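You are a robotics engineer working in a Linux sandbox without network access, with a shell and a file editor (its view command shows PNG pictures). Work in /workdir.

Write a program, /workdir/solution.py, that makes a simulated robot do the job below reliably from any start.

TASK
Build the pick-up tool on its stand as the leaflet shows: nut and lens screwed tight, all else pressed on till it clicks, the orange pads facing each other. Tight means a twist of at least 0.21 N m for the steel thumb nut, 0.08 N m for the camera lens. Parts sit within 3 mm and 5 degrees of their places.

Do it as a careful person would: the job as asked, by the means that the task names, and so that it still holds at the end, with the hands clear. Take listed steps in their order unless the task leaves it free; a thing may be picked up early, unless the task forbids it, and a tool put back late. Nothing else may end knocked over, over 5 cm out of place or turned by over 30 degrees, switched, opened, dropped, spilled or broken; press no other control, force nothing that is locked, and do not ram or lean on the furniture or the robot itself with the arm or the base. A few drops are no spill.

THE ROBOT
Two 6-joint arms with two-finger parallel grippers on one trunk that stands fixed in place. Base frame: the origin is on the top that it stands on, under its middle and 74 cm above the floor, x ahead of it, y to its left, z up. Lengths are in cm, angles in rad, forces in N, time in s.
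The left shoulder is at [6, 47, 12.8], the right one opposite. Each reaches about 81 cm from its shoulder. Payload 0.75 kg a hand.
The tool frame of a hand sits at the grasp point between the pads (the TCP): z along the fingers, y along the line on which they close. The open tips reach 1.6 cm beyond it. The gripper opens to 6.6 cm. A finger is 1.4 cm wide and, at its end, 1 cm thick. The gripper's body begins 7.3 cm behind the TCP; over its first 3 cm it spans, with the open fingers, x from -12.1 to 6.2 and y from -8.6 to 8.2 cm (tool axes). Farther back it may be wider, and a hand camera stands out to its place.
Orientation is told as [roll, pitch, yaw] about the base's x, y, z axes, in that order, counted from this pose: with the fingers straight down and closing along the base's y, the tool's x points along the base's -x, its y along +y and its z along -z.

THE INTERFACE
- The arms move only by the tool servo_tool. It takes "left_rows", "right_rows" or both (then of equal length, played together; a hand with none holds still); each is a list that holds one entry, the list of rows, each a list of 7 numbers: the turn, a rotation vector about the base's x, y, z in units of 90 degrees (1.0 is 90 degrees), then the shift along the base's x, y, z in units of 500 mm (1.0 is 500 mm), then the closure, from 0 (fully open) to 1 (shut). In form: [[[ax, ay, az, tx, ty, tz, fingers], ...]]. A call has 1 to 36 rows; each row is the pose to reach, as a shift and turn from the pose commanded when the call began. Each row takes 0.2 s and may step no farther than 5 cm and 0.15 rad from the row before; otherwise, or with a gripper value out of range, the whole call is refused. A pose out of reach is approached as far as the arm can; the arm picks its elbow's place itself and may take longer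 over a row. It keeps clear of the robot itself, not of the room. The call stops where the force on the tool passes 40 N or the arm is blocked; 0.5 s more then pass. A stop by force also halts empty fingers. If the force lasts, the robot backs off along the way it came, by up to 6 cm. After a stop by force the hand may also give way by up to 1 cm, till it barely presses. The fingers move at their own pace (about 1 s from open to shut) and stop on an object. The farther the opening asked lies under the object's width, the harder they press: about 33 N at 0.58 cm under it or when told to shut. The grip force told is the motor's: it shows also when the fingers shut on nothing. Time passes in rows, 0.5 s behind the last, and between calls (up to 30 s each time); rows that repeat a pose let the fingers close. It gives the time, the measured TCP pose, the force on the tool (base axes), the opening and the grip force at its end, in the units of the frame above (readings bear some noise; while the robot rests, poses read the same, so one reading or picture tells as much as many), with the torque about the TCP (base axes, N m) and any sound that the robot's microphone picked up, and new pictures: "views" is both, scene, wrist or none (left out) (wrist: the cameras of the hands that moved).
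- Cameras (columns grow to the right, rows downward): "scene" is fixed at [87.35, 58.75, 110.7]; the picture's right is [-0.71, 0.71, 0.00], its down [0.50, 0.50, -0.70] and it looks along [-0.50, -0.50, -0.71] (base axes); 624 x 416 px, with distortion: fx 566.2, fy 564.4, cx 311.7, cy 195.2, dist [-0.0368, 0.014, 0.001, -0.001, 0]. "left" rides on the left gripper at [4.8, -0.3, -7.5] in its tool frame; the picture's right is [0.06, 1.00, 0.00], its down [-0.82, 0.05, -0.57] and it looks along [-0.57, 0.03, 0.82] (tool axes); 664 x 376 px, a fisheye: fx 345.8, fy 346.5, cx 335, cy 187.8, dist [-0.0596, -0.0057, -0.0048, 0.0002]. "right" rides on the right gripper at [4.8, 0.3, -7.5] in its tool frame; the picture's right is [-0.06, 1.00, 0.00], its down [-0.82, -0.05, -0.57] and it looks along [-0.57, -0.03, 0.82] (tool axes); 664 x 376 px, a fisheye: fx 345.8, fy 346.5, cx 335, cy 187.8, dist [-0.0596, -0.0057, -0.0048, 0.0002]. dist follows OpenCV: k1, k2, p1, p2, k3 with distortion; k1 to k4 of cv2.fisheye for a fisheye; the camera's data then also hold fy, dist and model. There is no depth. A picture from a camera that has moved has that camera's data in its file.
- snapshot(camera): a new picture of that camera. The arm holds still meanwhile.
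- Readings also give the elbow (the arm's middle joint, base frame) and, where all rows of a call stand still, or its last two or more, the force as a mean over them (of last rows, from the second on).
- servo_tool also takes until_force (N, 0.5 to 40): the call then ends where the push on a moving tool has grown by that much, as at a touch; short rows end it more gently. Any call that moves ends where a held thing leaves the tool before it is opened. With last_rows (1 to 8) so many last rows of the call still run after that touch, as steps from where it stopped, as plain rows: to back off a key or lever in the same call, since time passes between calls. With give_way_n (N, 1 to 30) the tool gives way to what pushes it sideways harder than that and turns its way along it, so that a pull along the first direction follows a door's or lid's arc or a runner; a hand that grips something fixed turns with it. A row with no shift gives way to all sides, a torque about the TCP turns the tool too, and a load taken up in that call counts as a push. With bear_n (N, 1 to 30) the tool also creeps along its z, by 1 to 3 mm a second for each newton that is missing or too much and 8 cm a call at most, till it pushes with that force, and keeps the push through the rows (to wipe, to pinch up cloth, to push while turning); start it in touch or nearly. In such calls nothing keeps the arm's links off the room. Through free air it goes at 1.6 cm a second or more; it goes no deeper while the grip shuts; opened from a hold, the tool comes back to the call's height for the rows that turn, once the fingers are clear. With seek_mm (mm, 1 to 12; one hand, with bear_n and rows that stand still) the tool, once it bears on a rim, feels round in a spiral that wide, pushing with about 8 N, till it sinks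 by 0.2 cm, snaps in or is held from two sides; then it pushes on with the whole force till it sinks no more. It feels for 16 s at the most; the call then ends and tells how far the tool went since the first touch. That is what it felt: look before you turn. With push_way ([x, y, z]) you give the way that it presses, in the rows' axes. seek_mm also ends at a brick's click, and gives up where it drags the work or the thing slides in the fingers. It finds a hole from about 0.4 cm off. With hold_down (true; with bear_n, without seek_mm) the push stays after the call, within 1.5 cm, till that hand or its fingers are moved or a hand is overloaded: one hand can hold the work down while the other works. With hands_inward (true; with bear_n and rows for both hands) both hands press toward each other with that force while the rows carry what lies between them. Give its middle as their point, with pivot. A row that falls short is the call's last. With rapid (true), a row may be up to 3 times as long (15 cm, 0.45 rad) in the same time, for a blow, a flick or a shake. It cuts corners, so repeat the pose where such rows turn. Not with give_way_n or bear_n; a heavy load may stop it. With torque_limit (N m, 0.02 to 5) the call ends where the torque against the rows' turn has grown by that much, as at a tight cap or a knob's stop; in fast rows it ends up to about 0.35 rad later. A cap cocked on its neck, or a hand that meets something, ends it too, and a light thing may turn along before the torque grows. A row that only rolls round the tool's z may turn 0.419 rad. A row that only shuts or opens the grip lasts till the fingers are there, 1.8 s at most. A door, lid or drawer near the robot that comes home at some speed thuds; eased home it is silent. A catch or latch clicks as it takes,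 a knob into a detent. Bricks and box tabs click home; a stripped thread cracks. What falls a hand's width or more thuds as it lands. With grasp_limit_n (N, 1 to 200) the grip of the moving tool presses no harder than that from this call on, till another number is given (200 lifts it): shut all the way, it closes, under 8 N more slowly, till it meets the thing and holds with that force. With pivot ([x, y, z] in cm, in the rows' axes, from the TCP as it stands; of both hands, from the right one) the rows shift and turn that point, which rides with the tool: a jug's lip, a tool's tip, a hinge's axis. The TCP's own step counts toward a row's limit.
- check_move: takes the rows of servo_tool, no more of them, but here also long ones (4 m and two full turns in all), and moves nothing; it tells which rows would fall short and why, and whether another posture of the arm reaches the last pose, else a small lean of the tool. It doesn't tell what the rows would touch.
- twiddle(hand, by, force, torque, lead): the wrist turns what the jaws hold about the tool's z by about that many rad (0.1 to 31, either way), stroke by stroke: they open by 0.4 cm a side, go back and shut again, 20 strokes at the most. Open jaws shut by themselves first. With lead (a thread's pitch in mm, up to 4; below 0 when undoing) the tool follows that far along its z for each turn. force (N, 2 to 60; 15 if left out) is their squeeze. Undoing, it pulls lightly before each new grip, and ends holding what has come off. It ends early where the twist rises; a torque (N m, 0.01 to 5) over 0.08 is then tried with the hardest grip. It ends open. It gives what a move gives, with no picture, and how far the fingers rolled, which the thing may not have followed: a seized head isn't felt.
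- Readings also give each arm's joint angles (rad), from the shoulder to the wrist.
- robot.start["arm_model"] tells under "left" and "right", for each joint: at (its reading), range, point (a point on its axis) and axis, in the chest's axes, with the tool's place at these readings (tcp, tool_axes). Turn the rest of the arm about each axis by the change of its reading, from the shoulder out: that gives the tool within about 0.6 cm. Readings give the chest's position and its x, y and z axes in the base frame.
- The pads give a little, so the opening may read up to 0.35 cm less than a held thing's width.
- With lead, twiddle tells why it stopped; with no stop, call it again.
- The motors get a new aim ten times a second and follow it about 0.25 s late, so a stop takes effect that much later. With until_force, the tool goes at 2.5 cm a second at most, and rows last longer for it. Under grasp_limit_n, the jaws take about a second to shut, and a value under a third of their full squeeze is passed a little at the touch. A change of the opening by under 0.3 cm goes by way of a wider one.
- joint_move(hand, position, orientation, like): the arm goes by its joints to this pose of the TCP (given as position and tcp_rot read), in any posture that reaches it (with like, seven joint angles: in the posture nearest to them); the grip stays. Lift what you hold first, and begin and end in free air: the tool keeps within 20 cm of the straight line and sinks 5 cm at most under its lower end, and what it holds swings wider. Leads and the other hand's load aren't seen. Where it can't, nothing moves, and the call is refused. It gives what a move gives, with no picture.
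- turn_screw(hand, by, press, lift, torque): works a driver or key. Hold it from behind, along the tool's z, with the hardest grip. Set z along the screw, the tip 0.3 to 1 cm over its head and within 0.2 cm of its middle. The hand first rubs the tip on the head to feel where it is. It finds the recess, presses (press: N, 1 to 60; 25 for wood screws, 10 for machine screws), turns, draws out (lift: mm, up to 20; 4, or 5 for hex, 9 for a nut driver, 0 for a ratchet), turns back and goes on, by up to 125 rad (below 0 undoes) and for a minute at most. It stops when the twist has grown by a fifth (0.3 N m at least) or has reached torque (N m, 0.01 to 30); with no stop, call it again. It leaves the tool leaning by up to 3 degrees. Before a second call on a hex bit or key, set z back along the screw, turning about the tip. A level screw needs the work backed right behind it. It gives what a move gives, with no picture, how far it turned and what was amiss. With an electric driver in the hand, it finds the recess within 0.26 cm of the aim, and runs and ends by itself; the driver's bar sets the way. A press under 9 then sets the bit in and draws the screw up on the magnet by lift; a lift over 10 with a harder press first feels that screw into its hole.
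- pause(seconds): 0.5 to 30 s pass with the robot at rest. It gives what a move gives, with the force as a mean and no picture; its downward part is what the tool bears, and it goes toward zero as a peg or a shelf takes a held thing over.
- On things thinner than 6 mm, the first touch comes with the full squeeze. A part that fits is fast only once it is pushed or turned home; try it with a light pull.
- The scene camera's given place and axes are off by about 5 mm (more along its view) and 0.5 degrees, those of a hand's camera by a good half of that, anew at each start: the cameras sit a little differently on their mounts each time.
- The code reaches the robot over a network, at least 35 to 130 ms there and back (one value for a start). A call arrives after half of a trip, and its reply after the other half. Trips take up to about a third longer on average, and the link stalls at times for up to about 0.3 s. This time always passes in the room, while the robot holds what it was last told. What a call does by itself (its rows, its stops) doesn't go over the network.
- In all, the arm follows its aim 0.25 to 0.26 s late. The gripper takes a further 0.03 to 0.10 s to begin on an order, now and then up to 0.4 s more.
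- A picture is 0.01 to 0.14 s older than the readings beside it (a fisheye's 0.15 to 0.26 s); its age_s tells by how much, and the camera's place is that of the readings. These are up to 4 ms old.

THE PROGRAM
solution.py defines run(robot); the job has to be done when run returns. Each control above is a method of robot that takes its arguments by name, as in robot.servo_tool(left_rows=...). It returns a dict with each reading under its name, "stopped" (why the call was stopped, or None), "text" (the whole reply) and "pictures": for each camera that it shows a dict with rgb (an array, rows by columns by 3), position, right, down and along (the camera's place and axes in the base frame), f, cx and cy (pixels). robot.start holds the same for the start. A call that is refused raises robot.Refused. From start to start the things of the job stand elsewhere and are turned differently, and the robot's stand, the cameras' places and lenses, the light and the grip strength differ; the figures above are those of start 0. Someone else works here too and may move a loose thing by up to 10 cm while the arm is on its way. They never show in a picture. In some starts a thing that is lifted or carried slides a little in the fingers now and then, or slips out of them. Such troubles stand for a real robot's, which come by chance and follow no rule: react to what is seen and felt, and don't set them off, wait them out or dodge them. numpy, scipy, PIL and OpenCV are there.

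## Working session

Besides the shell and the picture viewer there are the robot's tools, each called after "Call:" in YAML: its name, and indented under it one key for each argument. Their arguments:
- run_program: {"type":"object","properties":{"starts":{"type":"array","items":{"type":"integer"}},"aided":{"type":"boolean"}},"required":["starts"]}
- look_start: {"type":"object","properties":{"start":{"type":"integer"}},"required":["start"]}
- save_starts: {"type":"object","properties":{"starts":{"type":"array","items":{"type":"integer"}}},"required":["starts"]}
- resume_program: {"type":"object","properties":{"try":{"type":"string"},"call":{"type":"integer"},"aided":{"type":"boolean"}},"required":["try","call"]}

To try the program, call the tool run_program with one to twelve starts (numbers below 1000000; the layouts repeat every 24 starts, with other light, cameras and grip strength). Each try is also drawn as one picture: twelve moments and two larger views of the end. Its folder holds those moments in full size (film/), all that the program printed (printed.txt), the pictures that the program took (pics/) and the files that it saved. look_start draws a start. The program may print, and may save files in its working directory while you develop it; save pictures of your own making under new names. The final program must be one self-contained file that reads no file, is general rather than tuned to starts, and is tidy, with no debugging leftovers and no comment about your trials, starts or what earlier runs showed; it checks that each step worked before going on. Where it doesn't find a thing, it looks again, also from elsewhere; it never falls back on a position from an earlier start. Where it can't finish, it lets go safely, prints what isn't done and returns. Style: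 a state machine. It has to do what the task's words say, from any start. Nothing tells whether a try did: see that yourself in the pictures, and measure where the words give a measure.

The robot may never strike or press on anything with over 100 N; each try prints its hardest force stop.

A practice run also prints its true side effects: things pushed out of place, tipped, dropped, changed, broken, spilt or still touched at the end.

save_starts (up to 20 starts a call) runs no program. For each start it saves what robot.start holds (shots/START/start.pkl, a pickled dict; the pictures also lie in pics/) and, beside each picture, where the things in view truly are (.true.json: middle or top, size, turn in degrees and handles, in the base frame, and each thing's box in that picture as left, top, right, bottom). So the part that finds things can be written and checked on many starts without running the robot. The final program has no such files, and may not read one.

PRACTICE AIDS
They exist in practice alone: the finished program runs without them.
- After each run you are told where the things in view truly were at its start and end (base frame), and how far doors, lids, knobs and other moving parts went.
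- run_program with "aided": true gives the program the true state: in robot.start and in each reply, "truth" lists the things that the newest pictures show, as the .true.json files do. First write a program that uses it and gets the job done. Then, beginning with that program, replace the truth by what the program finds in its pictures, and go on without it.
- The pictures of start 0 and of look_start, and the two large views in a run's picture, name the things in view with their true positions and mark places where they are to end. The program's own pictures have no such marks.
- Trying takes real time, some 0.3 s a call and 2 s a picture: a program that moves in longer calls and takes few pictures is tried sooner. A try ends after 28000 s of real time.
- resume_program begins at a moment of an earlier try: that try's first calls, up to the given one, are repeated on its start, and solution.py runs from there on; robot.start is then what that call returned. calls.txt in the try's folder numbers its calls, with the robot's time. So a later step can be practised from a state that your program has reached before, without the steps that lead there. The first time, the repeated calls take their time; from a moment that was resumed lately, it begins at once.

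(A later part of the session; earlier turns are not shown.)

Call:
run_program:
  starts: [252,253,254,255,256,257,258,259,260,261,262,263]
  aided: false

```text
start 252: the program ran to its end; ended at 1380 s after 962 calls; force stops 1, the hardest at 40 N; side effects: none; picture: runs/053_start252/film.png
truly, at the start (base frame, cm): adapter plate middle [13.7, 24.5, 1.2], turned -83.0 degrees; steel thumb nut middle [20.5, -25.5, 1.0], turned -59.0 degrees; red air coupling middle [33.6, -25.5, 1.3], turned -28.0 degrees; blue air coupling middle [22.4, -36.8, 1.3], turned 152.0 degrees; black camera middle [25.2, 37.8, 2.5], turned -19.0 degrees; camera lens middle [20.0, -8.9, 1.8], turned -90.0 degrees; ring light middle [27.0, 23.9, 0.8], turned -147.0 degrees; white diffuser middle [31.0, -17.8, 0.6], turned -20.0 degrees; gripper body middle [4.7, -23.2, 2.0], turned -175.0 degrees; vacuum block middle [27.3, -43.3, 3.1], turned -27.0 degrees; gripper finger middle [28.8, -7.5, 2.2], turned -61.0 degrees; suction cup middle [25.0, -25.0, 1.0], turned 86.0 degrees; gripper finger middle [7.4, -28.1, 2.2], turned -138.0 degrees; suction cup middle [4.5, -15.1, 1.0], turned 125.0 degrees; finger rest middle [14.2, -31.0, 0.7], turned -90.0 degrees; leaflet middle [51.9, -15.3, 13.3], turned -88.0 degrees
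truly, at the end (base frame, cm): adapter plate middle [12.8, -6.1, 5.5], turned -90.0 degrees; black camera middle [28.3, 24.4, 2.5], turned -142.0 degrees; camera lens middle [28.3, 24.4, 6.2], turned 76.0 degrees; ring light middle [28.3, 24.4, 7.2], turned -149.0 degrees; white diffuser middle [31.0, -17.8, 0.6], turned -20.0 degrees; gripper body middle [11.0, -12.3, 7.1], turned -90.0 degrees; vacuum block middle [16.1, -12.2, 8.2], turned 90.0 degrees; finger rest middle [14.2, -31.0, 0.7], turned -90.0 degrees; leaflet middle [51.9, -15.3, 13.3], turned -88.0 degrees
Trouble: the ring light does not go in.
Not found: ring light
Not mounted: ring light, diffuser

start 253: the program ran to its end; ended at 1268 s after 895 calls; force stops 0; side effects: none; picture: runs/053_start253/film.png
truly, at the start (base frame, cm): adapter plate middle [26.9, -19.2, 1.2], turned 84.0 degrees; steel thumb nut middle [-1.6, 8.3, 1.0], turned 48.0 degrees; red air coupling middle [27.6, 16.0, 1.3], turned -167.0 degrees; blue air coupling middle [27.9, 10.7, 1.3], turned -73.0 degrees; black camera middle [14.6, -19.5, 2.5], turned -111.0 degrees; camera lens middle [10.6, -33.1, 1.8], turned -30.0 degrees; ring light middle [9.3, -11.0, 0.8], turned 162.0 degrees; white diffuser middle [5.2, -22.7, 0.6], turned -77.0 degrees; gripper body middle [8.1, 5.6, 2.0], turned -136.0 degrees; vacuum block middle [9.1, 19.8, 3.1], turned -70.0 degrees; gripper finger middle [18.3, 31.6, 2.7], turned 156.0 degrees; suction cup middle [0.8, 27.5, 1.0], turned -76.0 degrees; gripper finger middle [8.6, 28.5, 2.2], turned 62.0 degrees; suction cup middle [29.4, 25.7, 1.0], turned -58.0 degrees; finger rest middle [16.7, 30.0, 0.7], turned 90.0 degrees
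truly, at the end (base frame, cm): adapter plate middle [17.3, 6.0, 5.5], turned 90.0 degrees; steel thumb nut middle [17.3, 6.0, 7.6], turned 159.0 degrees; red air coupling middle [21.1, 3.3, 6.4], turned -169.0 degrees; blue air coupling middle [21.1, 6.7, 6.4], turned -61.0 degrees; black camera middle [17.2, -0.6, 7.6], turned -90.0 degrees; camera lens middle [17.2, -0.6, 11.3], turned -86.0 degrees; ring light middle [17.2, -0.6, 12.3], turned 179.0 degrees; white diffuser middle [17.2, -0.6, 13.0], turned -59.0 degrees; gripper body middle [19.2, 12.1, 7.1], turned 90.0 degrees; vacuum block middle [14.1, 12.2, 8.2], turned -91.0 degrees; gripper finger middle [19.1, 10.7, 11.3], turned 89.0 degrees; suction cup middle [14.1, 13.8, 11.5], turned -120.0 degrees; gripper finger middle [19.2, 13.6, 11.3], turned -90.0 degrees; suction cup middle [14.0, 10.6, 11.5], turned 121.0 degrees; finger rest middle [16.6, 30.1, 0.7], turned 91.0 degrees
The tool is built.

start 254: the program ran to its end; ended at 1224 s after 820 calls; force stops 0; side effects: none; picture: runs/053_start254/film.png
truly, at the start (base frame, cm): adapter plate middle [8.2, 23.1, 1.2], turned -118.0 degrees; steel thumb nut middle [23.1, -2.0, 1.0], turned -126.0 degrees; red air coupling middle [-2.3, -13.3, 1.3], turned -45.0 degrees; blue air coupling middle [26.0, -28.9, 1.3], turned 158.0 degrees; black camera middle [33.4, 9.3, 2.5], turned 120.0 degrees; camera lens middle [23.8, 11.7, 1.8], turned 179.0 degrees; ring light middle [32.0, 18.1, 0.8], turned 47.0 degrees; white diffuser middle [23.0, 22.5, 0.6], turned -178.0 degrees; gripper body middle [29.4, -22.2, 2.0], turned -175.0 degrees; vacuum block middle [31.2, -5.1, 3.1], turned 113.0 degrees; gripper finger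 middle [32.7, -15.9, 2.2], turned 31.0 degrees; suction cup middle [26.0, 3.8, 1.0], turned 129.0 degrees; gripper finger middle [5.8, -14.9, 2.2], turned 18.0 degrees; suction cup middle [22.7, -6.8, 1.0], turned 106.0 degrees; leaflet middle [50.4, -4.9, 13.3], turned -93.0 degrees; finger rest middle [14.2, -26.0, 0.7], turned -90.0 degrees
truly, at the end (base frame, cm): adapter plate middle [12.8, -1.1, 5.5], turned -90.0 degrees; steel thumb nut middle [12.7, -1.0, 7.6], turned 179.0 degrees; red air coupling middle [8.9, 1.5, 6.4], turned -29.0 degrees; blue air coupling middle [8.9, -1.9, 6.4], turned 23.0 degrees; black camera middle [12.7, 5.5, 7.6], turned -179.0 degrees; camera lens middle [12.7, 5.5, 11.3], turned -44.0 degrees; ring light middle [12.7, 5.5, 12.4], turned -13.0 degrees; white diffuser middle [12.7, 5.5, 13.1], turned -117.0 degrees; gripper body middle [11.0, -7.3, 7.1], turned -90.0 degrees; vacuum block middle [16.1, -7.3, 8.2], turned 90.0 degrees; gripper finger middle [11.0, -5.8, 11.3], turned -91.0 degrees; suction cup middle [16.1, -5.7, 11.5], turned -172.0 degrees; gripper finger middle [11.0, -8.7, 11.3], turned 90.0 degrees; suction cup middle [16.1, -8.9, 11.5], turned -60.0 degrees; finger rest middle [14.2, -26.0, 0.7], turned -90.0 degrees; leaflet middle [50.4, -4.9, 13.3], turned -93.0 degrees
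Trouble: the lens is not where it was.
The tool is built.

start 255: the program ran to its end; ended at 1349 s after 979 calls; force stops 0; side effects: none; picture: runs/053_start255/film.png
truly, at the start (base frame, cm): adapter plate middle [5.0, 25.7, 1.2], turned 121.0 degrees; steel thumb nut middle [21.4, 17.9, 1.0], turned 151.0 degrees; red air coupling middle [15.1, 10.8, 1.3], turned -105.0 degrees; blue air coupling middle [19.2, -36.5, 1.3], turned 93.0 degrees; black camera middle [23.0, -5.2, 2.5], turned 29.0 degrees; camera lens middle [32.0, 12.3, 1.8], turned 161.0 degrees; ring light middle [21.4, 25.9, 0.8], turned -133.0 degrees; white diffuser middle [24.2, 3.3, 0.6], turned 51.0 degrees; gripper body middle [26.3, -39.5, 2.0], turned 132.0 degrees; vacuum block middle [34.8, -29.9, 3.1], turned 121.0 degrees; gripper finger middle [3.5, -13.2, 2.2], turned -76.0 degrees; suction cup middle [17.4, -19.1, 1.0], turned -113.0 degrees; gripper finger middle [0.9, -30.2, 2.2], turned 34.0 degrees; suction cup middle [5.2, -23.3, 1.0], turned -153.0 degrees; finger rest middle [14.2, -31.0, 0.7], turned -90.0 degrees
truly, at the end (base frame, cm): adapter plate middle [12.6, -6.1, 5.5], turned -90.0 degrees; steel thumb nut middle [12.7, -6.0, 7.6], turned -50.0 degrees; red air coupling middle [8.8, -3.5, 6.4], turned 178.0 degrees; blue air coupling middle [8.8, -6.9, 6.4], turned 65.0 degrees; black camera middle [12.6, 0.5, 7.6], turned 0.0 degrees; camera lens middle [12.6, 0.5, 11.3], turned 118.0 degrees; ring light middle [12.6, 0.5, 12.4], turned -109.0 degrees; white diffuser middle [12.6, 0.5, 13.0], turned 44.0 degrees; gripper body middle [10.9, -12.3, 7.1], turned -89.0 degrees; vacuum block middle [16.0, -12.2, 8.2],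 turned -90.0 degrees; gripper finger middle [10.9, -10.8, 11.3], turned -90.0 degrees; suction cup middle [16.0, -13.8, 11.5], turned -97.0 degrees; gripper finger middle [10.9, -13.7, 11.3], turned 90.0 degrees; suction cup middle [16.0, -10.6, 11.5], turned -77.0 degrees; finger rest middle [14.2, -31.0, 0.7], turned -90.0 degrees; leaflet middle [50.7, -6.4, 13.3], turned -94.0 degrees
Trouble: the hand did not get down to the cup.
The tool is built.

start 256: the program ran to its end; ended at 1314 s after 931 calls; force stops 0; side effects: none; picture: runs/053_start256/film.png
truly, at the start (base frame, cm): adapter plate middle [5.6, 18.9, 1.2], turned -100.0 degrees; steel thumb nut middle [26.3, -18.4, 1.0], turned -1.0 degrees; red air coupling middle [31.0, -21.6, 1.3], turned 80.0 degrees; blue air coupling middle [25.9, 18.4, 1.3], turned 86.0 degrees; black camera middle [38.5, 16.4, 2.5], turned 51.0 degrees; camera lens middle [27.5, 29.3, 1.8], turned 101.0 degrees; ring light middle [35.8, 28.1, 0.8], turned 146.0 degrees; white diffuser middle [29.2, -0.1, 0.6], turned 26.0 degrees; gripper body middle [24.0, -9.5, 2.0], turned 67.0 degrees; vacuum block middle [27.9, -42.1, 3.1], turned -106.0 degrees; gripper finger middle [23.3, -25.1, 2.2], turned 65.0 degrees; suction cup middle [4.0, -32.3, 1.0], turned -176.0 degrees; gripper finger middle [0.3, -13.9, 2.2], turned -29.0 degrees; suction cup middle [9.3, -19.9, 1.0], turned -26.0 degrees; leaflet middle [51.5, -12.9, 13.3], turned -88.0 degrees; finger rest middle [14.2, -31.0, 0.7], turned -90.0 degrees
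truly, at the end (base frame, cm): adapter plate middle [12.8, -6.0, 5.5], turned -90.0 degrees; steel thumb nut middle [12.7, -6.0, 7.6], turned -132.0 degrees; red air coupling middle [9.0, -3.4, 6.4], turned 20.0 degrees; blue air coupling middle [9.0, -6.8, 6.4], turned 84.0 degrees; black camera middle [12.8, 0.6, 7.6], turned 180.0 degrees; camera lens middle [12.8, 0.6, 11.3], turned -111.0 degrees; ring light middle [12.8, 0.6, 12.4], turned 150.0 degrees; white diffuser middle [12.8, 0.6, 13.0], turned 129.0 degrees; gripper body middle [10.9, -12.2, 7.1], turned 90.0 degrees; vacuum block middle [16.0, -12.2, 8.2], turned -90.0 degrees; gripper finger middle [10.9, -10.7, 11.3], turned -90.0 degrees; suction cup middle [16.0, -10.6, 11.5], turned -85.0 degrees; gripper finger middle [10.9, -13.6, 11.3], turned 90.0 degrees; suction cup middle [16.0, -13.8, 11.5], turned 32.0 degrees; finger rest middle [14.2, -31.0, 0.7], turned -90.0 degrees; leaflet middle [51.5, -12.9, 13.3], turned -88.0 degrees
Trouble: the vacuum block slipped out of the right hand.
The tool is built.

start 257: the program ran to its end; ended at 1171 s after 806 calls; force stops 0; side effects: none; picture: runs/053_start257/film.png
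truly, at the start (base frame, cm): adapter plate middle [10.1, 18.7, 1.2], turned -82.0 degrees; steel thumb nut middle [34.1, 3.2, 1.0], turned 39.0 degrees; red air coupling middle [32.2, -8.5, 1.3], turned 122.0 degrees; black camera middle [21.4, 15.4, 2.5], turned -73.0 degrees; camera lens middle [21.5, 31.5, 1.8], turned -14.0 degrees; ring light middle [30.2, 33.6, 0.8], turned 29.0 degrees; white diffuser middle [30.0, 22.1, 0.6], turned -1.0 degrees; gripper body middle [33.5, -21.8, 2.0], turned 70.0 degrees; vacuum block middle [23.0, -3.7, 3.1], turned -112.0 degrees; gripper finger middle [31.4, -36.5, 2.2], turned 135.0 degrees; suction cup middle [26.1, -17.9, 1.0], turned 57.0 degrees; gripper finger middle [22.7, -27.3, 2.2], turned -151.0 degrees; suction cup middle [17.8, -20.8, 1.0], turned 126.0 degrees; leaflet middle [50.2, -4.6, 13.3], turned -86.0 degrees; finger rest middle [14.2, -31.0, 0.7], turned -90.0 degrees
truly, at the end (base frame, cm): adapter plate middle [12.8, -6.1, 5.5], turned -90.0 degrees; steel thumb nut middle [12.7, -6.0, 7.6], turned -162.0 degrees; red air coupling middle [8.9, -3.5, 6.4], turned 31.0 degrees; blue air coupling middle [9.0, -6.9, 6.4], turned -69.0 degrees; black camera middle [12.7, 0.5, 7.6], turned -90.0 degrees; camera lens middle [12.7, 0.5, 11.3], turned -77.0 degrees; ring light middle [12.7, 0.5, 12.4], turned -60.0 degrees; white diffuser middle [12.7, 0.5, 13.0], turned -17.0 degrees; gripper body middle [11.0, -12.3, 7.1], turned 90.0 degrees; vacuum block middle [16.1, -12.2, 8.2], turned -90.0 degrees; gripper finger middle [11.0, -13.7, 11.3], turned 90.0 degrees; suction cup middle [16.1, -10.6, 11.5], turned 134.0 degrees; gripper finger middle [11.0, -10.8, 11.3], turned -90.0 degrees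; suction cup middle [16.1, -13.8, 11.5], turned 38.0 degrees; finger rest middle [14.2, -31.0, 0.7], turned -90.0 degrees; leaflet middle [50.2, -4.6, 13.3], turned -86.0 degrees
The tool is built.

start 258: the program ran to its end; ended at 1381 s after 1088 calls; force stops 0; side effects: none; picture: runs/053_start258/film.png
truly, at the start (base frame, cm): adapter plate middle [7.1, 23.9, 1.2], turned -114.0 degrees; steel thumb nut middle [21.9, -7.5, 1.0], turned -13.0 degrees; red air coupling middle [18.4, 13.7, 1.3], turned 102.0 degrees; blue air coupling middle [5.3, -16.1, 1.3], turned -13.0 degrees; black camera middle [25.5, 19.7, 2.5], turned 66.0 degrees; camera lens middle [26.7, 7.7, 1.8], turned 79.0 degrees; ring light middle [39.7, 23.2, 0.8], turned -52.0 degrees; white diffuser middle [31.3, -2.9, 0.6], turned -105.0 degrees; gripper body middle [24.1, -21.1, 2.0], turned -126.0 degrees; vacuum block middle [0.5, -11.2, 3.1], turned -145.0 degrees; gripper finger middle [19.5, 7.6, 2.2], turned 31.0 degrees; suction cup middle [2.1, -33.3, 1.0], turned -90.0 degrees; gripper finger middle [36.3, -41.8, 2.2], turned -60.0 degrees; suction cup middle [33.6, -21.2, 1.0], turned -122.0 degrees; leaflet middle [49.4, -16.7, 13.3], turned -86.0 degrees; finger rest middle [14.2, -31.0, 0.7], turned -90.0 degrees
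truly, at the end (base frame, cm): adapter plate middle [12.8, -6.0, 5.5], turned -90.0 degrees; steel thumb nut middle [12.7, -6.0, 7.6], turned -18.0 degrees; red air coupling middle [9.0, -3.5, 6.4], turned -63.0 degrees; blue air coupling middle [9.0, -6.9, 6.4], turned -28.0 degrees; black camera middle [12.7, 0.6, 7.6], turned 180.0 degrees; camera lens middle [12.7, 0.6, 11.3], turned 79.0 degrees; ring light middle [12.8, 0.5, 12.4], turned 67.0 degrees; white diffuser middle [12.8, 0.6, 13.0], turned 121.0 degrees; gripper body middle [11.0, -12.3, 7.1], turned -90.0 degrees; vacuum block middle [16.1, -12.2, 8.2], turned 91.0 degrees; gripper finger middle [11.0, -13.7, 11.3], turned 90.0 degrees; suction cup middle [16.1, -10.6, 11.5], turned 32.0 degrees; gripper finger middle [11.0, -10.8, 11.3], turned -91.0 degrees; suction cup middle [16.1, -13.8, 11.5], turned 121.0 degrees; finger rest middle [14.2, -31.0, 0.7], turned -90.0 degrees; leaflet middle [49.4, -16.7, 13.3], turned -86.0 degrees
Trouble: the ring light is not where it was.
The tool is built.

start 259: the program ran to its end; ended at 1447 s after 1056 calls; force stops 0; side effects: none; picture: runs/053_start259/film.png
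truly, at the start (base frame, cm): adapter plate middle [11.5, 30.8, 1.2], turned -84.0 degrees; steel thumb nut middle [-3.8, 13.8, 1.0], turned -82.0 degrees; red air coupling middle [22.0, -3.2, 1.3], turned -66.0 degrees; blue air coupling middle [20.9, -24.2, 1.3], turned -135.0 degrees; black camera middle [25.7, 37.4, 2.5], turned -12.0 degrees; camera lens middle [29.7, 0.5, 1.8], turned -56.0 degrees; ring light middle [43.2, 28.3, 0.8], turned 68.0 degrees; white diffuser middle [28.7, 21.6, 0.6], turned 167.0 degrees; gripper body middle [5.7, -15.3, 2.0], turned 117.0 degrees; vacuum block middle [24.8, 9.4, 3.1], turned 79.0 degrees; gripper finger middle [4.1, 7.9, 2.2], turned -1.0 degrees; suction cup middle [5.0, -33.9, 1.0], turned -133.0 degrees; gripper finger middle [6.1, -23.4, 2.2], turned -67.0 degrees; suction cup middle [5.0, -28.0, 1.0], turned 126.0 degrees; leaflet middle [47.3, 1.4, 13.3], turned -94.0 degrees; finger rest middle [14.2, -21.0, 0.7], turned -90.0 degrees
truly, at the end (base frame, cm): adapter plate middle [12.7, 3.9, 5.5], turned -90.0 degrees; steel thumb nut middle [12.7, 4.0, 7.6], turned 132.0 degrees; red air coupling middle [8.9, 6.5, 6.4], turned -21.0 degrees; blue air coupling middle [8.9, 3.1, 6.4], turned -59.0 degrees; black camera middle [12.7, 10.5, 7.6], turned -90.0 degrees; camera lens middle [12.7, 10.5, 11.3], turned 19.0 degrees; ring light middle [12.7, 10.5, 12.3], turned -37.0 degrees; white diffuser middle [12.7, 10.5, 13.0], turned -164.0 degrees; gripper body middle [10.9, -2.3, 7.1], turned 89.0 degrees; vacuum block middle [16.0, -2.3, 8.2], turned 90.0 degrees; gripper finger middle [10.9, -3.7, 11.3], turned 89.0 degrees; suction cup middle [16.0, -3.9, 11.5], turned -14.0 degrees; gripper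 finger middle [10.9, -0.8, 11.3], turned -92.0 degrees; suction cup middle [16.0, -0.7, 11.5], turned 157.0 degrees; finger rest middle [14.2, -21.0, 0.7], turned -90.0 degrees; leaflet middle [47.3, 1.4, 13.3], turned -94.0 degrees
Trouble: the right hand has no way there.
Trouble: the right hand has no way there.
Trouble: the right hand has no way there.
Trouble: the hand did not get down to the cup.
The tool is built.

start 260: the program ran to its end; ended at 1497 s after 1013 calls; force stops 0; side effects: none; picture: runs/053_start260/film.png
truly, at the start (base frame, cm): adapter plate middle [13.7, 30.5, 1.2], turned -179.0 degrees; steel thumb nut middle [33.6, 29.6, 1.0], turned 176.0 degrees; red air coupling middle [26.4, -9.2, 1.3], turned -144.0 degrees; blue air coupling middle [7.9, 4.8, 1.3], turned 145.0 degrees; black camera middle [9.5, 13.4, 2.5], turned 112.0 degrees; camera lens middle [32.5, -8.2, 1.8], turned 21.0 degrees; ring light middle [23.2, 11.9, 0.8], turned 70.0 degrees; white diffuser middle [20.1, -14.1, 0.6], turned -6.0 degrees; gripper body middle [22.7, 0.1, 2.0], turned -109.0 degrees; vacuum block middle [39.2, -29.1, 3.1], turned -38.0 degrees; gripper finger middle [19.8, -21.2, 2.2], turned 160.0 degrees; suction cup middle [12.9, -21.2, 1.0], turned -48.0 degrees; gripper finger middle [22.6, -28.0, 2.2], turned -99.0 degrees; suction cup middle [28.6, -19.4, 1.0], turned 87.0 degrees; leaflet middle [47.0, -0.2, 13.3], turned -89.0 degrees; finger rest middle [14.2, -31.0, 0.7], turned -90.0 degrees
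truly, at the end (base frame, cm): adapter plate middle [12.8, -6.1, 5.5], turned -90.0 degrees; steel thumb nut middle [12.7, -6.0, 7.6], turned -118.0 degrees; red air coupling middle [8.9, -3.5, 6.5], turned -83.0 degrees; blue air coupling middle [9.0, -6.9, 6.4], turned 84.0 degrees; black camera middle [12.7, 0.5, 7.6], turned 90.0 degrees; camera lens middle [12.7, 0.5, 11.3], turned -162.0 degrees; ring light middle [12.7, 0.5, 12.4], turned 83.0 degrees; white diffuser middle [12.7, 0.5, 13.0], turned 12.0 degrees; gripper body middle [11.0, -12.3, 7.1], turned -90.0 degrees; vacuum block middle [16.1, -12.2, 8.2], turned -90.0 degrees; gripper finger middle [11.0, -10.8, 11.3], turned -90.0 degrees; suction cup middle [16.1, -13.8, 11.5], turned -138.0 degrees; gripper finger middle [11.0, -13.7, 11.3], turned 90.0 degrees; suction cup middle [16.1, -10.6, 11.5], turned 73.0 degrees; finger rest middle [14.2, -31.0, 0.7], turned -90.0 degrees
Trouble: the plate slipped out of the left hand.
Trouble: the ring light is not where it was.
The tool is built.

start 261: the program ran to its end; ended at 1318 s after 893 calls; force stops 0; side effects: none; picture: runs/053_start261/film.png
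truly, at the start (base frame, cm): adapter plate middle [8.9, 22.9, 1.2], turned 89.0 degrees; steel thumb nut middle [34.3, 27.7, 1.0], turned -69.0 degrees; red air coupling middle [27.5, 3.4, 1.3], turned -86.0 degrees; blue air coupling middle [13.2, -14.5, 1.3], turned 169.0 degrees; black camera middle [20.3, 30.2, 2.5], turned -15.0 degrees; camera lens middle [24.6, 22.0, 1.8], turned -2.0 degrees; ring light middle [20.0, 43.5, 0.8], turned -60.0 degrees; white diffuser middle [36.8, 10.0, 0.6], turned 85.0 degrees; gripper body middle [30.9, -4.4, 2.0], turned 132.0 degrees; vacuum block middle [24.6, -12.6, 3.1], turned -95.0 degrees; gripper finger middle [20.6, 12.5, 2.2], turned 17.0 degrees; suction cup middle [22.2, -32.5, 1.0], turned -82.0 degrees; gripper finger middle [30.3, -12.8, 2.2], turned -46.0 degrees; suction cup middle [27.0, -18.1, 1.0], turned -64.0 degrees; leaflet middle [53.2, -7.3, 13.3], turned -89.0 degrees; finger rest middle [14.2, -26.0, 0.7], turned -90.0 degrees
truly, at the end (base frame, cm): adapter plate middle [12.8, -1.0, 5.5], turned -90.0 degrees; steel thumb nut middle [12.7, -1.0, 7.6], turned 45.0 degrees; red air coupling middle [9.0, 1.6, 6.4], turned -115.0 degrees; blue air coupling middle [9.0, -1.8, 6.5], turned -74.0 degrees; black camera middle [12.8, 5.6, 7.6], turned 0.0 degrees; camera lens middle [12.8, 5.6, 11.3], turned 133.0 degrees; ring light middle [12.8, 5.6, 12.3], turned -45.0 degrees; white diffuser middle [12.8, 5.6, 13.0], turned -140.0 degrees; gripper body middle [10.9, -7.2, 7.1], turned -90.0 degrees; vacuum block middle [16.0, -7.2, 8.2], turned -90.0 degrees; gripper finger middle [10.9, -5.7, 11.3], turned -90.0 degrees; suction cup middle [16.0, -8.8, 11.5], turned 96.0 degrees; gripper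 finger middle [10.9, -8.6, 11.3], turned 90.0 degrees; suction cup middle [16.0, -5.6, 11.5], turned -18.0 degrees; finger rest middle [14.2, -26.0, 0.7], turned -90.0 degrees; leaflet middle [53.2, -7.3, 13.3], turned -89.0 degrees
Trouble: the finger does not go in.
Trouble: the finger does not go in.
Trouble: the left hand has no way there.
The tool is built.

start 262: the program ran to its end; ended at 1138 s after 837 calls; force stops 0; side effects: none; picture: runs/053_start262/film.png
truly, at the start (base frame, cm): adapter plate middle [12.5, 31.5, 1.2], turned 25.0 degrees; steel thumb nut middle [20.5, -3.1, 1.0], turned 12.0 degrees; red air coupling middle [-1.4, -9.0, 1.3], turned -123.0 degrees; blue air coupling middle [21.0, -27.4, 1.3], turned 97.0 degrees; black camera middle [47.7, 16.3, 2.5], turned 36.0 degrees; camera lens middle [14.2, 16.4, 1.8], turned -85.0 degrees; ring light middle [31.2, 12.4, 0.8], turned 154.0 degrees; white diffuser middle [31.4, -4.1, 0.6], turned 145.0 degrees; gripper body middle [27.0, -44.8, 2.0], turned 68.0 degrees; vacuum block middle [25.7, -30.8, 3.1], turned -64.0 degrees; gripper finger middle [26.6, -17.7, 2.2], turned 117.0 degrees; suction cup middle [32.6, -14.0, 1.0], turned 106.0 degrees; gripper finger middle [21.0, -35.8, 2.2], turned 27.0 degrees; suction cup middle [38.4, -4.3, 1.0], turned -12.0 degrees; finger rest middle [14.2, -31.0, 0.7], turned -90.0 degrees; leaflet middle [52.3, -12.4, 13.3], turned -91.0 degrees
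truly, at the end (base frame, cm): adapter plate middle [12.8, -6.1, 5.5], turned -90.0 degrees; steel thumb nut middle [12.7, -6.0, 7.6], turned -177.0 degrees; red air coupling middle [9.0, -3.5, 6.4], turned -108.0 degrees; blue air coupling middle [9.0, -6.9, 6.4], turned 98.0 degrees; black camera middle [12.8, 0.5, 7.6], turned -90.0 degrees; camera lens middle [12.8, 0.5, 11.3], turned -114.0 degrees; ring light middle [12.8, 0.5, 12.4], turned 125.0 degrees; white diffuser middle [12.8, 0.5, 13.0], turned 41.0 degrees; gripper body middle [11.0, -12.3, 7.1], turned -90.0 degrees; vacuum block middle [16.1, -12.3, 8.2], turned 90.0 degrees; gripper finger middle [11.0, -10.8, 11.3], turned -90.0 degrees; suction cup middle [16.1, -13.9, 11.5], turned -149.0 degrees; gripper finger middle [11.0, -13.7, 11.3], turned 90.0 degrees; suction cup middle [16.1, -10.7, 11.5], turned -132.0 degrees; finger rest middle [14.2, -31.0, 0.7], turned -90.0 degrees; leaflet middle [52.3, -12.4, 13.3], turned -91.0 degrees
The tool is built.

start 263: the program ran to its end; ended at 1185 s after 802 calls; force stops 0; side effects: none; picture: runs/053_start263/film.png
truly, at the start (base frame, cm): adapter plate middle [6.6, 24.2, 1.2], turned -107.0 degrees; steel thumb nut middle [20.3, 7.2, 1.0], turned -100.0 degrees; red air coupling middle [25.1, -12.3, 1.3], turned 110.0 degrees; blue air coupling middle [43.6, 9.5, 1.3], turned -163.0 degrees; black camera middle [18.6, 36.8, 2.5], turned 5.0 degrees; camera lens middle [5.6, 9.0, 1.8], turned -128.0 degrees; ring light middle [29.2, 31.6, 0.8], turned 13.0 degrees; white diffuser middle [28.1, -0.7, 0.6], turned 170.0 degrees; gripper body middle [35.4, -24.0, 2.0], turned -118.0 degrees; vacuum block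 middle [25.0, -19.7, 3.1], turned 104.0 degrees; gripper finger middle [20.9, -24.6, 2.2], turned -55.0 degrees; suction cup middle [23.3, -37.8, 1.0], turned 174.0 degrees; gripper finger middle [30.1, -31.6, 2.2], turned 51.0 degrees; suction cup middle [5.5, -26.7, 1.0], turned 90.0 degrees; leaflet middle [52.0, -18.1, 13.3], turned -93.0 degrees; finger rest middle [14.2, -31.0, 0.7], turned -90.0 degrees
truly, at the end (base frame, cm): adapter plate middle [12.8, -6.1, 5.5], turned -90.0 degrees; steel thumb nut middle [12.7, -6.0, 7.6], turned -120.0 degrees; red air coupling middle [8.9, -3.5, 6.4], turned 83.0 degrees; blue air coupling middle [9.0, -6.9, 6.4], turned 37.0 degrees; black camera middle [12.7, 0.5, 7.6], turned -1.0 degrees; camera lens middle [12.7, 0.5, 11.3], turned 140.0 degrees; ring light middle [12.7, 0.5, 12.4], turned 7.0 degrees; white diffuser middle [12.7, 0.5, 13.0], turned 156.0 degrees; gripper body middle [11.0, -12.3, 7.1], turned -90.0 degrees; vacuum block middle [16.1, -12.3, 8.2], turned 90.0 degrees; gripper finger middle [11.0, -13.7, 11.3], turned 90.0 degrees; suction cup middle [16.1, -13.9, 11.5], turned 40.0 degrees; gripper finger middle [11.0, -10.8, 11.3], turned -91.0 degrees; suction cup middle [16.1, -10.7, 11.5], turned 45.0 degrees; finger rest middle [14.2, -31.0, 0.7], turned -90.0 degrees; leaflet middle [52.0, -18.1, 13.3], turned -93.0 degrees
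The tool is built.
```

```bash
cd /workdir && cp solution.py dev/sol_053.py && ls runs/053_start252 && wc -l runs/053_start252/calls.txt && grep -n -i "snap\|pop\|thud\|stopped\|40 N" runs/053_start252/calls.txt | cut -c1-220 | tail -30; cat dev/cp.py | head -30
```

```text
calls.txt
film
film.png
pics
printed.txt
solution.py
962 runs/053_start252/calls.txt
# cp.py RUN LO HI [step]: montage of a clean run's pictures
import sys,glob,json,cv2,numpy as np
sys.path.insert(0,'/workdir'); from mont import mont
run=sys.argv[1]; lo,hi=int(sys.argv[2]),int(sys.argv[3]); step=int(sys.argv[4]) if len(sys.argv)>4 else 1
fs=sorted(glob.glob(f'/workdir/runs/{run}/pics/*.png'),key=lambda f:int(f.split('/')[-1].split('_')[0]))
fs=[f for f in fs if lo<=int(f.split('/')[-1].split('_')[0])<=hi][::step]
names=[]
for f in fs:
    d=json.load(open(f[:-3]+'json')); names.append(f.split('/')[-1][:-4]+' '+str(np.round(d['position']).astype(int).tolist()))
print(names)
mont([np.ascontiguousarray(cv2.imread(f)[::-1,::-1]) for f in fs],4,'/workdir/v/m.png',.6,names)
```

View /workdir/runs/053_start252/film.png

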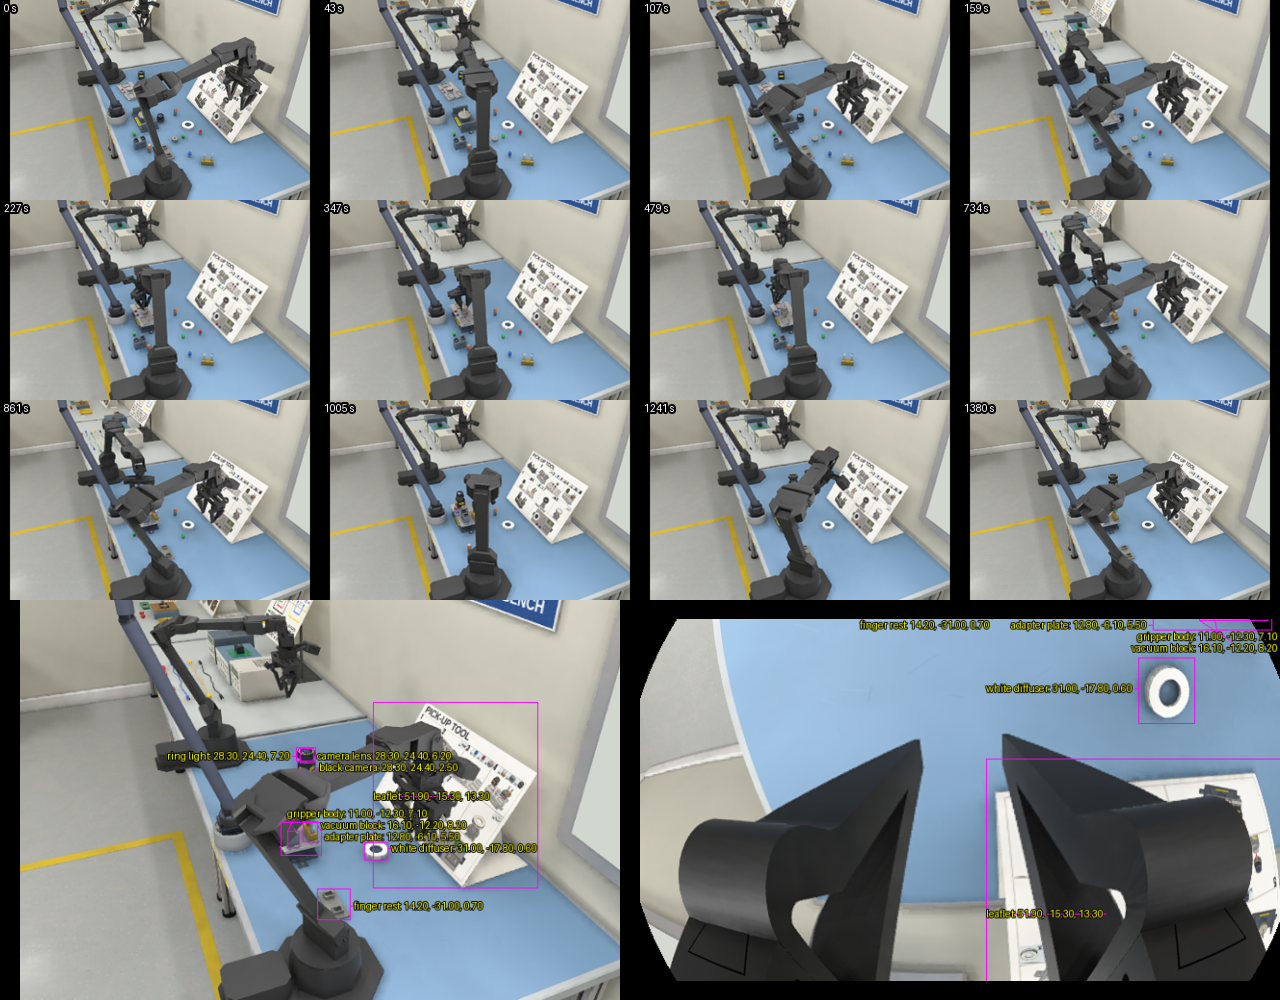

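```bash
cd /workdir && ls runs/053_start252/pics/*.png | tail -40 | xargs -n1 basename | tr '\n' ' '; echo; sed -n '845,905p' runs/053_start252/calls.txt | cut -c1-170
```

```text
785_right.png 789_right.png 793_right.png 795_right.png 810_right.png 817_right.png 820_right.png 824_right.png 828_right.png 830_right.png 843_right.png 853_left.png 856_left.png 860_left.png 864_left.png 866_left.png 885_left.png 893_left.png 900_left.png 905_left.png 909_left.png 913_left.png 917_left.png 923_right.png 927_right.png 932_right.png 936_right.png 942_left.png 946_left.png 950_left.png 954_left.png 960_right.png 964_right.png 968_right.png 972_right.png 979_left.png 983_left.png 987_left.png 991_left.png 995_left.png 
845 1190.7 s check_move
846 1198.5 s servo_tool
847 1200.1 s servo_tool
848 1200.9 s servo_tool
849 1201.3 s check_move
850 1201.5 s check_move
851 1203.9 s servo_tool
852 1204.7 s servo_tool
853 1205.2 s check_move
854 1205.3 s check_move
855 1209.5 s servo_tool
856 1210.3 s servo_tool
857 1210.7 s check_move
858 1210.8 s check_move
859 1215.5 s servo_tool
860 1216.3 s servo_tool
861 1217.0 s check_move
862 1223.0 s servo_tool
863 1223.1 s check_move
864 1223.2 s check_move
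865 1229.3 s servo_tool
866 1230.1 s servo_tool
867 1230.8 s check_move
868 1231.0 s check_move
869 1235.6 s servo_tool
870 1236.4 s servo_tool
871 1236.7 s check_move
872 1236.9 s check_move
873 1241.1 s servo_tool
874 1241.9 s servo_tool
875 1242.4 s check_move
876 1242.5 s check_move
877 1244.9 s servo_tool
878 1245.8 s servo_tool
879 1248.3 s check_move
880 1251.8 s servo_tool
881 1251.9 s check_move
882 1252.0 s check_move
883 1255.6 s servo_tool
884 1256.4 s servo_tool
885 1256.9 s check_move
886 1257.0 s check_move
887 1259.6 s servo_tool
888 1260.4 s servo_tool
889 1260.9 s check_move
890 1261.0 s check_move
891 1265.0 s servo_tool
892 1265.8 s servo_tool
893 1266.3 s check_move
894 1266.4 s check_move
895 1271.0 s servo_tool
896 1271.9 s servo_tool
897 1272.3 s check_move
898 1279.3 s servo_tool
899 1279.4 s check_move
900 1279.6 s check_move
901 1286.6 s servo_tool
902 1287.5 s servo_tool
903 1288.2 s check_move
904 1288.3 s check_move
905 1293.0 s servo_tool
```

```bash
cd /workdir && python3 dev/cp.py 053_start252 785 866 && sed -n '755,845p' runs/053_start252/calls.txt | awk '{printf "%s:%s:%s  ", $1,$2,substr($4,1,5)}'
```

```text
['785_right [11, -25, 14]', '789_right [11, -25, 15]', '793_right [11, -19, 24]', '795_right [11, -19, 22]', '810_right [11, -19, 25]', '817_right [31, -12, 17]', '820_right [31, -12, 15]', '824_right [31, -12, 14]', '828_right [11, -16, 25]', '830_right [11, -16, 22]', '843_right [11, -16, 24]', '853_left [31, 26, 15]', '856_left [31, 27, 12]', '860_left [31, 27, 12]', '864_left [9, 2, 25]', '866_left [8, 2, 24]']
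755:1059.8:servo  756:1060.7:check  757:1060.8:check  758:1060.9:check  759:1061.0:check  760:1061.2:check  761:1064.2:servo  762:1065.0:servo  763:1068.6:servo  764:1070.4:servo  765:1071.3:servo  766:1075.0:servo  767:1076.2:servo  768:1077.9:servo  769:1078.8:servo  770:1079.2:check  771:1083.0:servo  772:1084.3:servo  773:1085.2:servo  774:1088.1:servo  775:1089.0:servo  776:1090.6:servo  777:1091.6:servo  778:1092.6:servo  779:1093.7:servo  780:1094.7:servo  781:1095.7:servo  782:1096.8:servo  783:1097.8:servo  784:1098.8:servo  785:1099.8:servo  786:1101.6:servo  787:1103.9:servo  788:1104.7:servo  789:1106.9:check  790:1111.1:servo  791:1111.2:check  792:1111.4:check  793:1111.5:check  794:1111.6:check  795:1111.7:check  796:1118.2:servo  797:1119.0:servo  798:1120.0:servo  799:1121.8:servo  800:1122.7:servo  801:1125.5:servo  802:1127.2:servo  803:1128.8:servo  804:1129.7:servo  805:1130.1:check  806:1136.5:servo  807:1137.9:servo  808:1138.7:servo  809:1141.5:servo  810:1142.4:servo  811:1144.1:servo  812:1145.1:servo  813:1146.1:servo  814:1147.1:servo  815:1148.2:servo  816:1149.2:servo  817:1150.2:servo  818:1151.7:servo  819:1152.7:servo  820:1153.7:servo  821:1154.7:servo  822:1155.8:servo  823:1156.8:servo  824:1157.8:servo  825:1158.8:servo  826:1159.9:servo  827:1160.9:servo  828:1161.9:servo  829:1162.7:servo  830:1165.1:servo  831:1168.0:servo  832:1168.3:check  833:1175.0:servo  834:1175.8:joint  835:1178.5:servo  836:1179.4:servo  837:1182.5:servo  838:1183.6:servo  839:1186.0:servo  840:1186.3:check  841:1186.4:check  842:1189.2:servo  843:1190.1:servo  844:1190.5:check  845:1190.7:check  
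```

View /workdir/v/m.png

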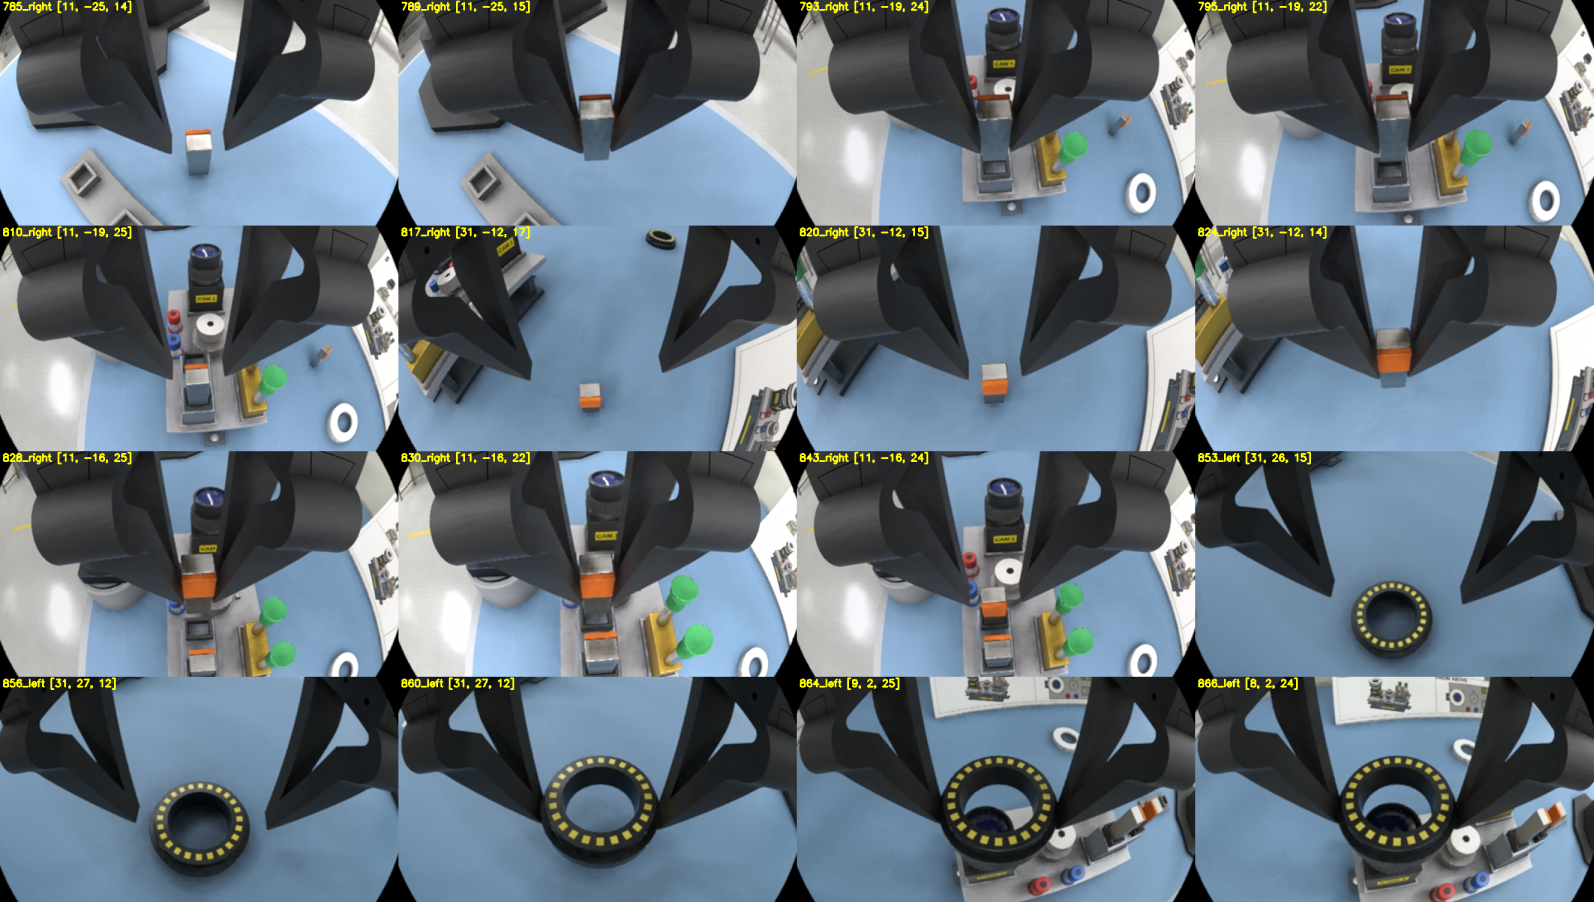

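```bash
cd /workdir && python3 dev/cp.py 053_start252 864 917; cat dev/cz.py | head -20; ls dev
```

```text
['864_left [9, 2, 25]', '866_left [8, 2, 24]', '885_left [8, 2, 20]', '893_left [31, 25, 12]', '900_left [27, 23, 30]', '905_left [21, 9, 34]', '909_left [16, 25, 35]', '913_left [21, 35, 35]', '917_left [20, 19, 35]']
import cv2,sys,glob,numpy as np
sys.path.insert(0,'/workdir'); from mont import mont
ims=[]
for n in sys.argv[2:]:
    im=cv2.imread(glob.glob(f'/workdir/runs/{sys.argv[1]}/pics/{int(n):03d}_*.png')[0])[::-1,::-1]
    im=np.clip(255*(im[70:360,255:405]/255.)**0.7,0,255).astype(np.uint8)
    ims.append(cv2.resize(im,None,fx=1.75,fy=1.75,interpolation=cv2.INTER_CUBIC))
mont(ims,6,'/workdir/v/m.png',1,sys.argv[2:])
bias.py
cp.py
cq.py
crop.py
cz.py
dbg.py
dims.py
e1.py
e2.py
ed.py
fing.py
geo.py
jt.py
lg
lib0.py
load.py
pic.py
q1.py
q2.py
q3.py
q4.py
q5.py
q6.py
quiet.py
resume.txt
rp.py
sol_052.py
sol_053.py
t1.py
t10.py
t11.py
t12.py
t13.py
t14.py
t15.py
t16.py
t17.py
t18.py
t19.py
t2.py
t20.py
t21.py
t22.py
t23.py
t24.py
t25.py
t26.py
t27.py
t28.py
t29.py
t3.py
t30.py
t31.py
t32.py
t33.py
t4.py
t5.py
t6.py
t7.py
t8.py
t9.py
tr.py
truths.py
u1.py
u2.py
u3.py
u4.py
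u5.py
u6.py
u7.py
u8.py
u9.py
v1.py
v2.py
v3.py
v4.py
v5.py
v6.py
v7.py
w1.py
w2.py
w3.py
w4.py
w5.py
w6.py
wrap.py
x1.py
x2.py
x3.py
x3a.py
x3b.py
x4.py
x5.py
x6.py
x_left.pkl
xs.pkl
y1.py
y10.py
y11.py
y12.py
y2.py
y3.py
y4.py
y5.py
y6.py
y7.py
y8.py
y9.py
z1.py
z10.py
z11.py
z12.py
z13.py
z14.py
z15.py
z2.py
z3.py
z4.py
z5.py
z6.py
z7.py
z8.py
z9.py
```

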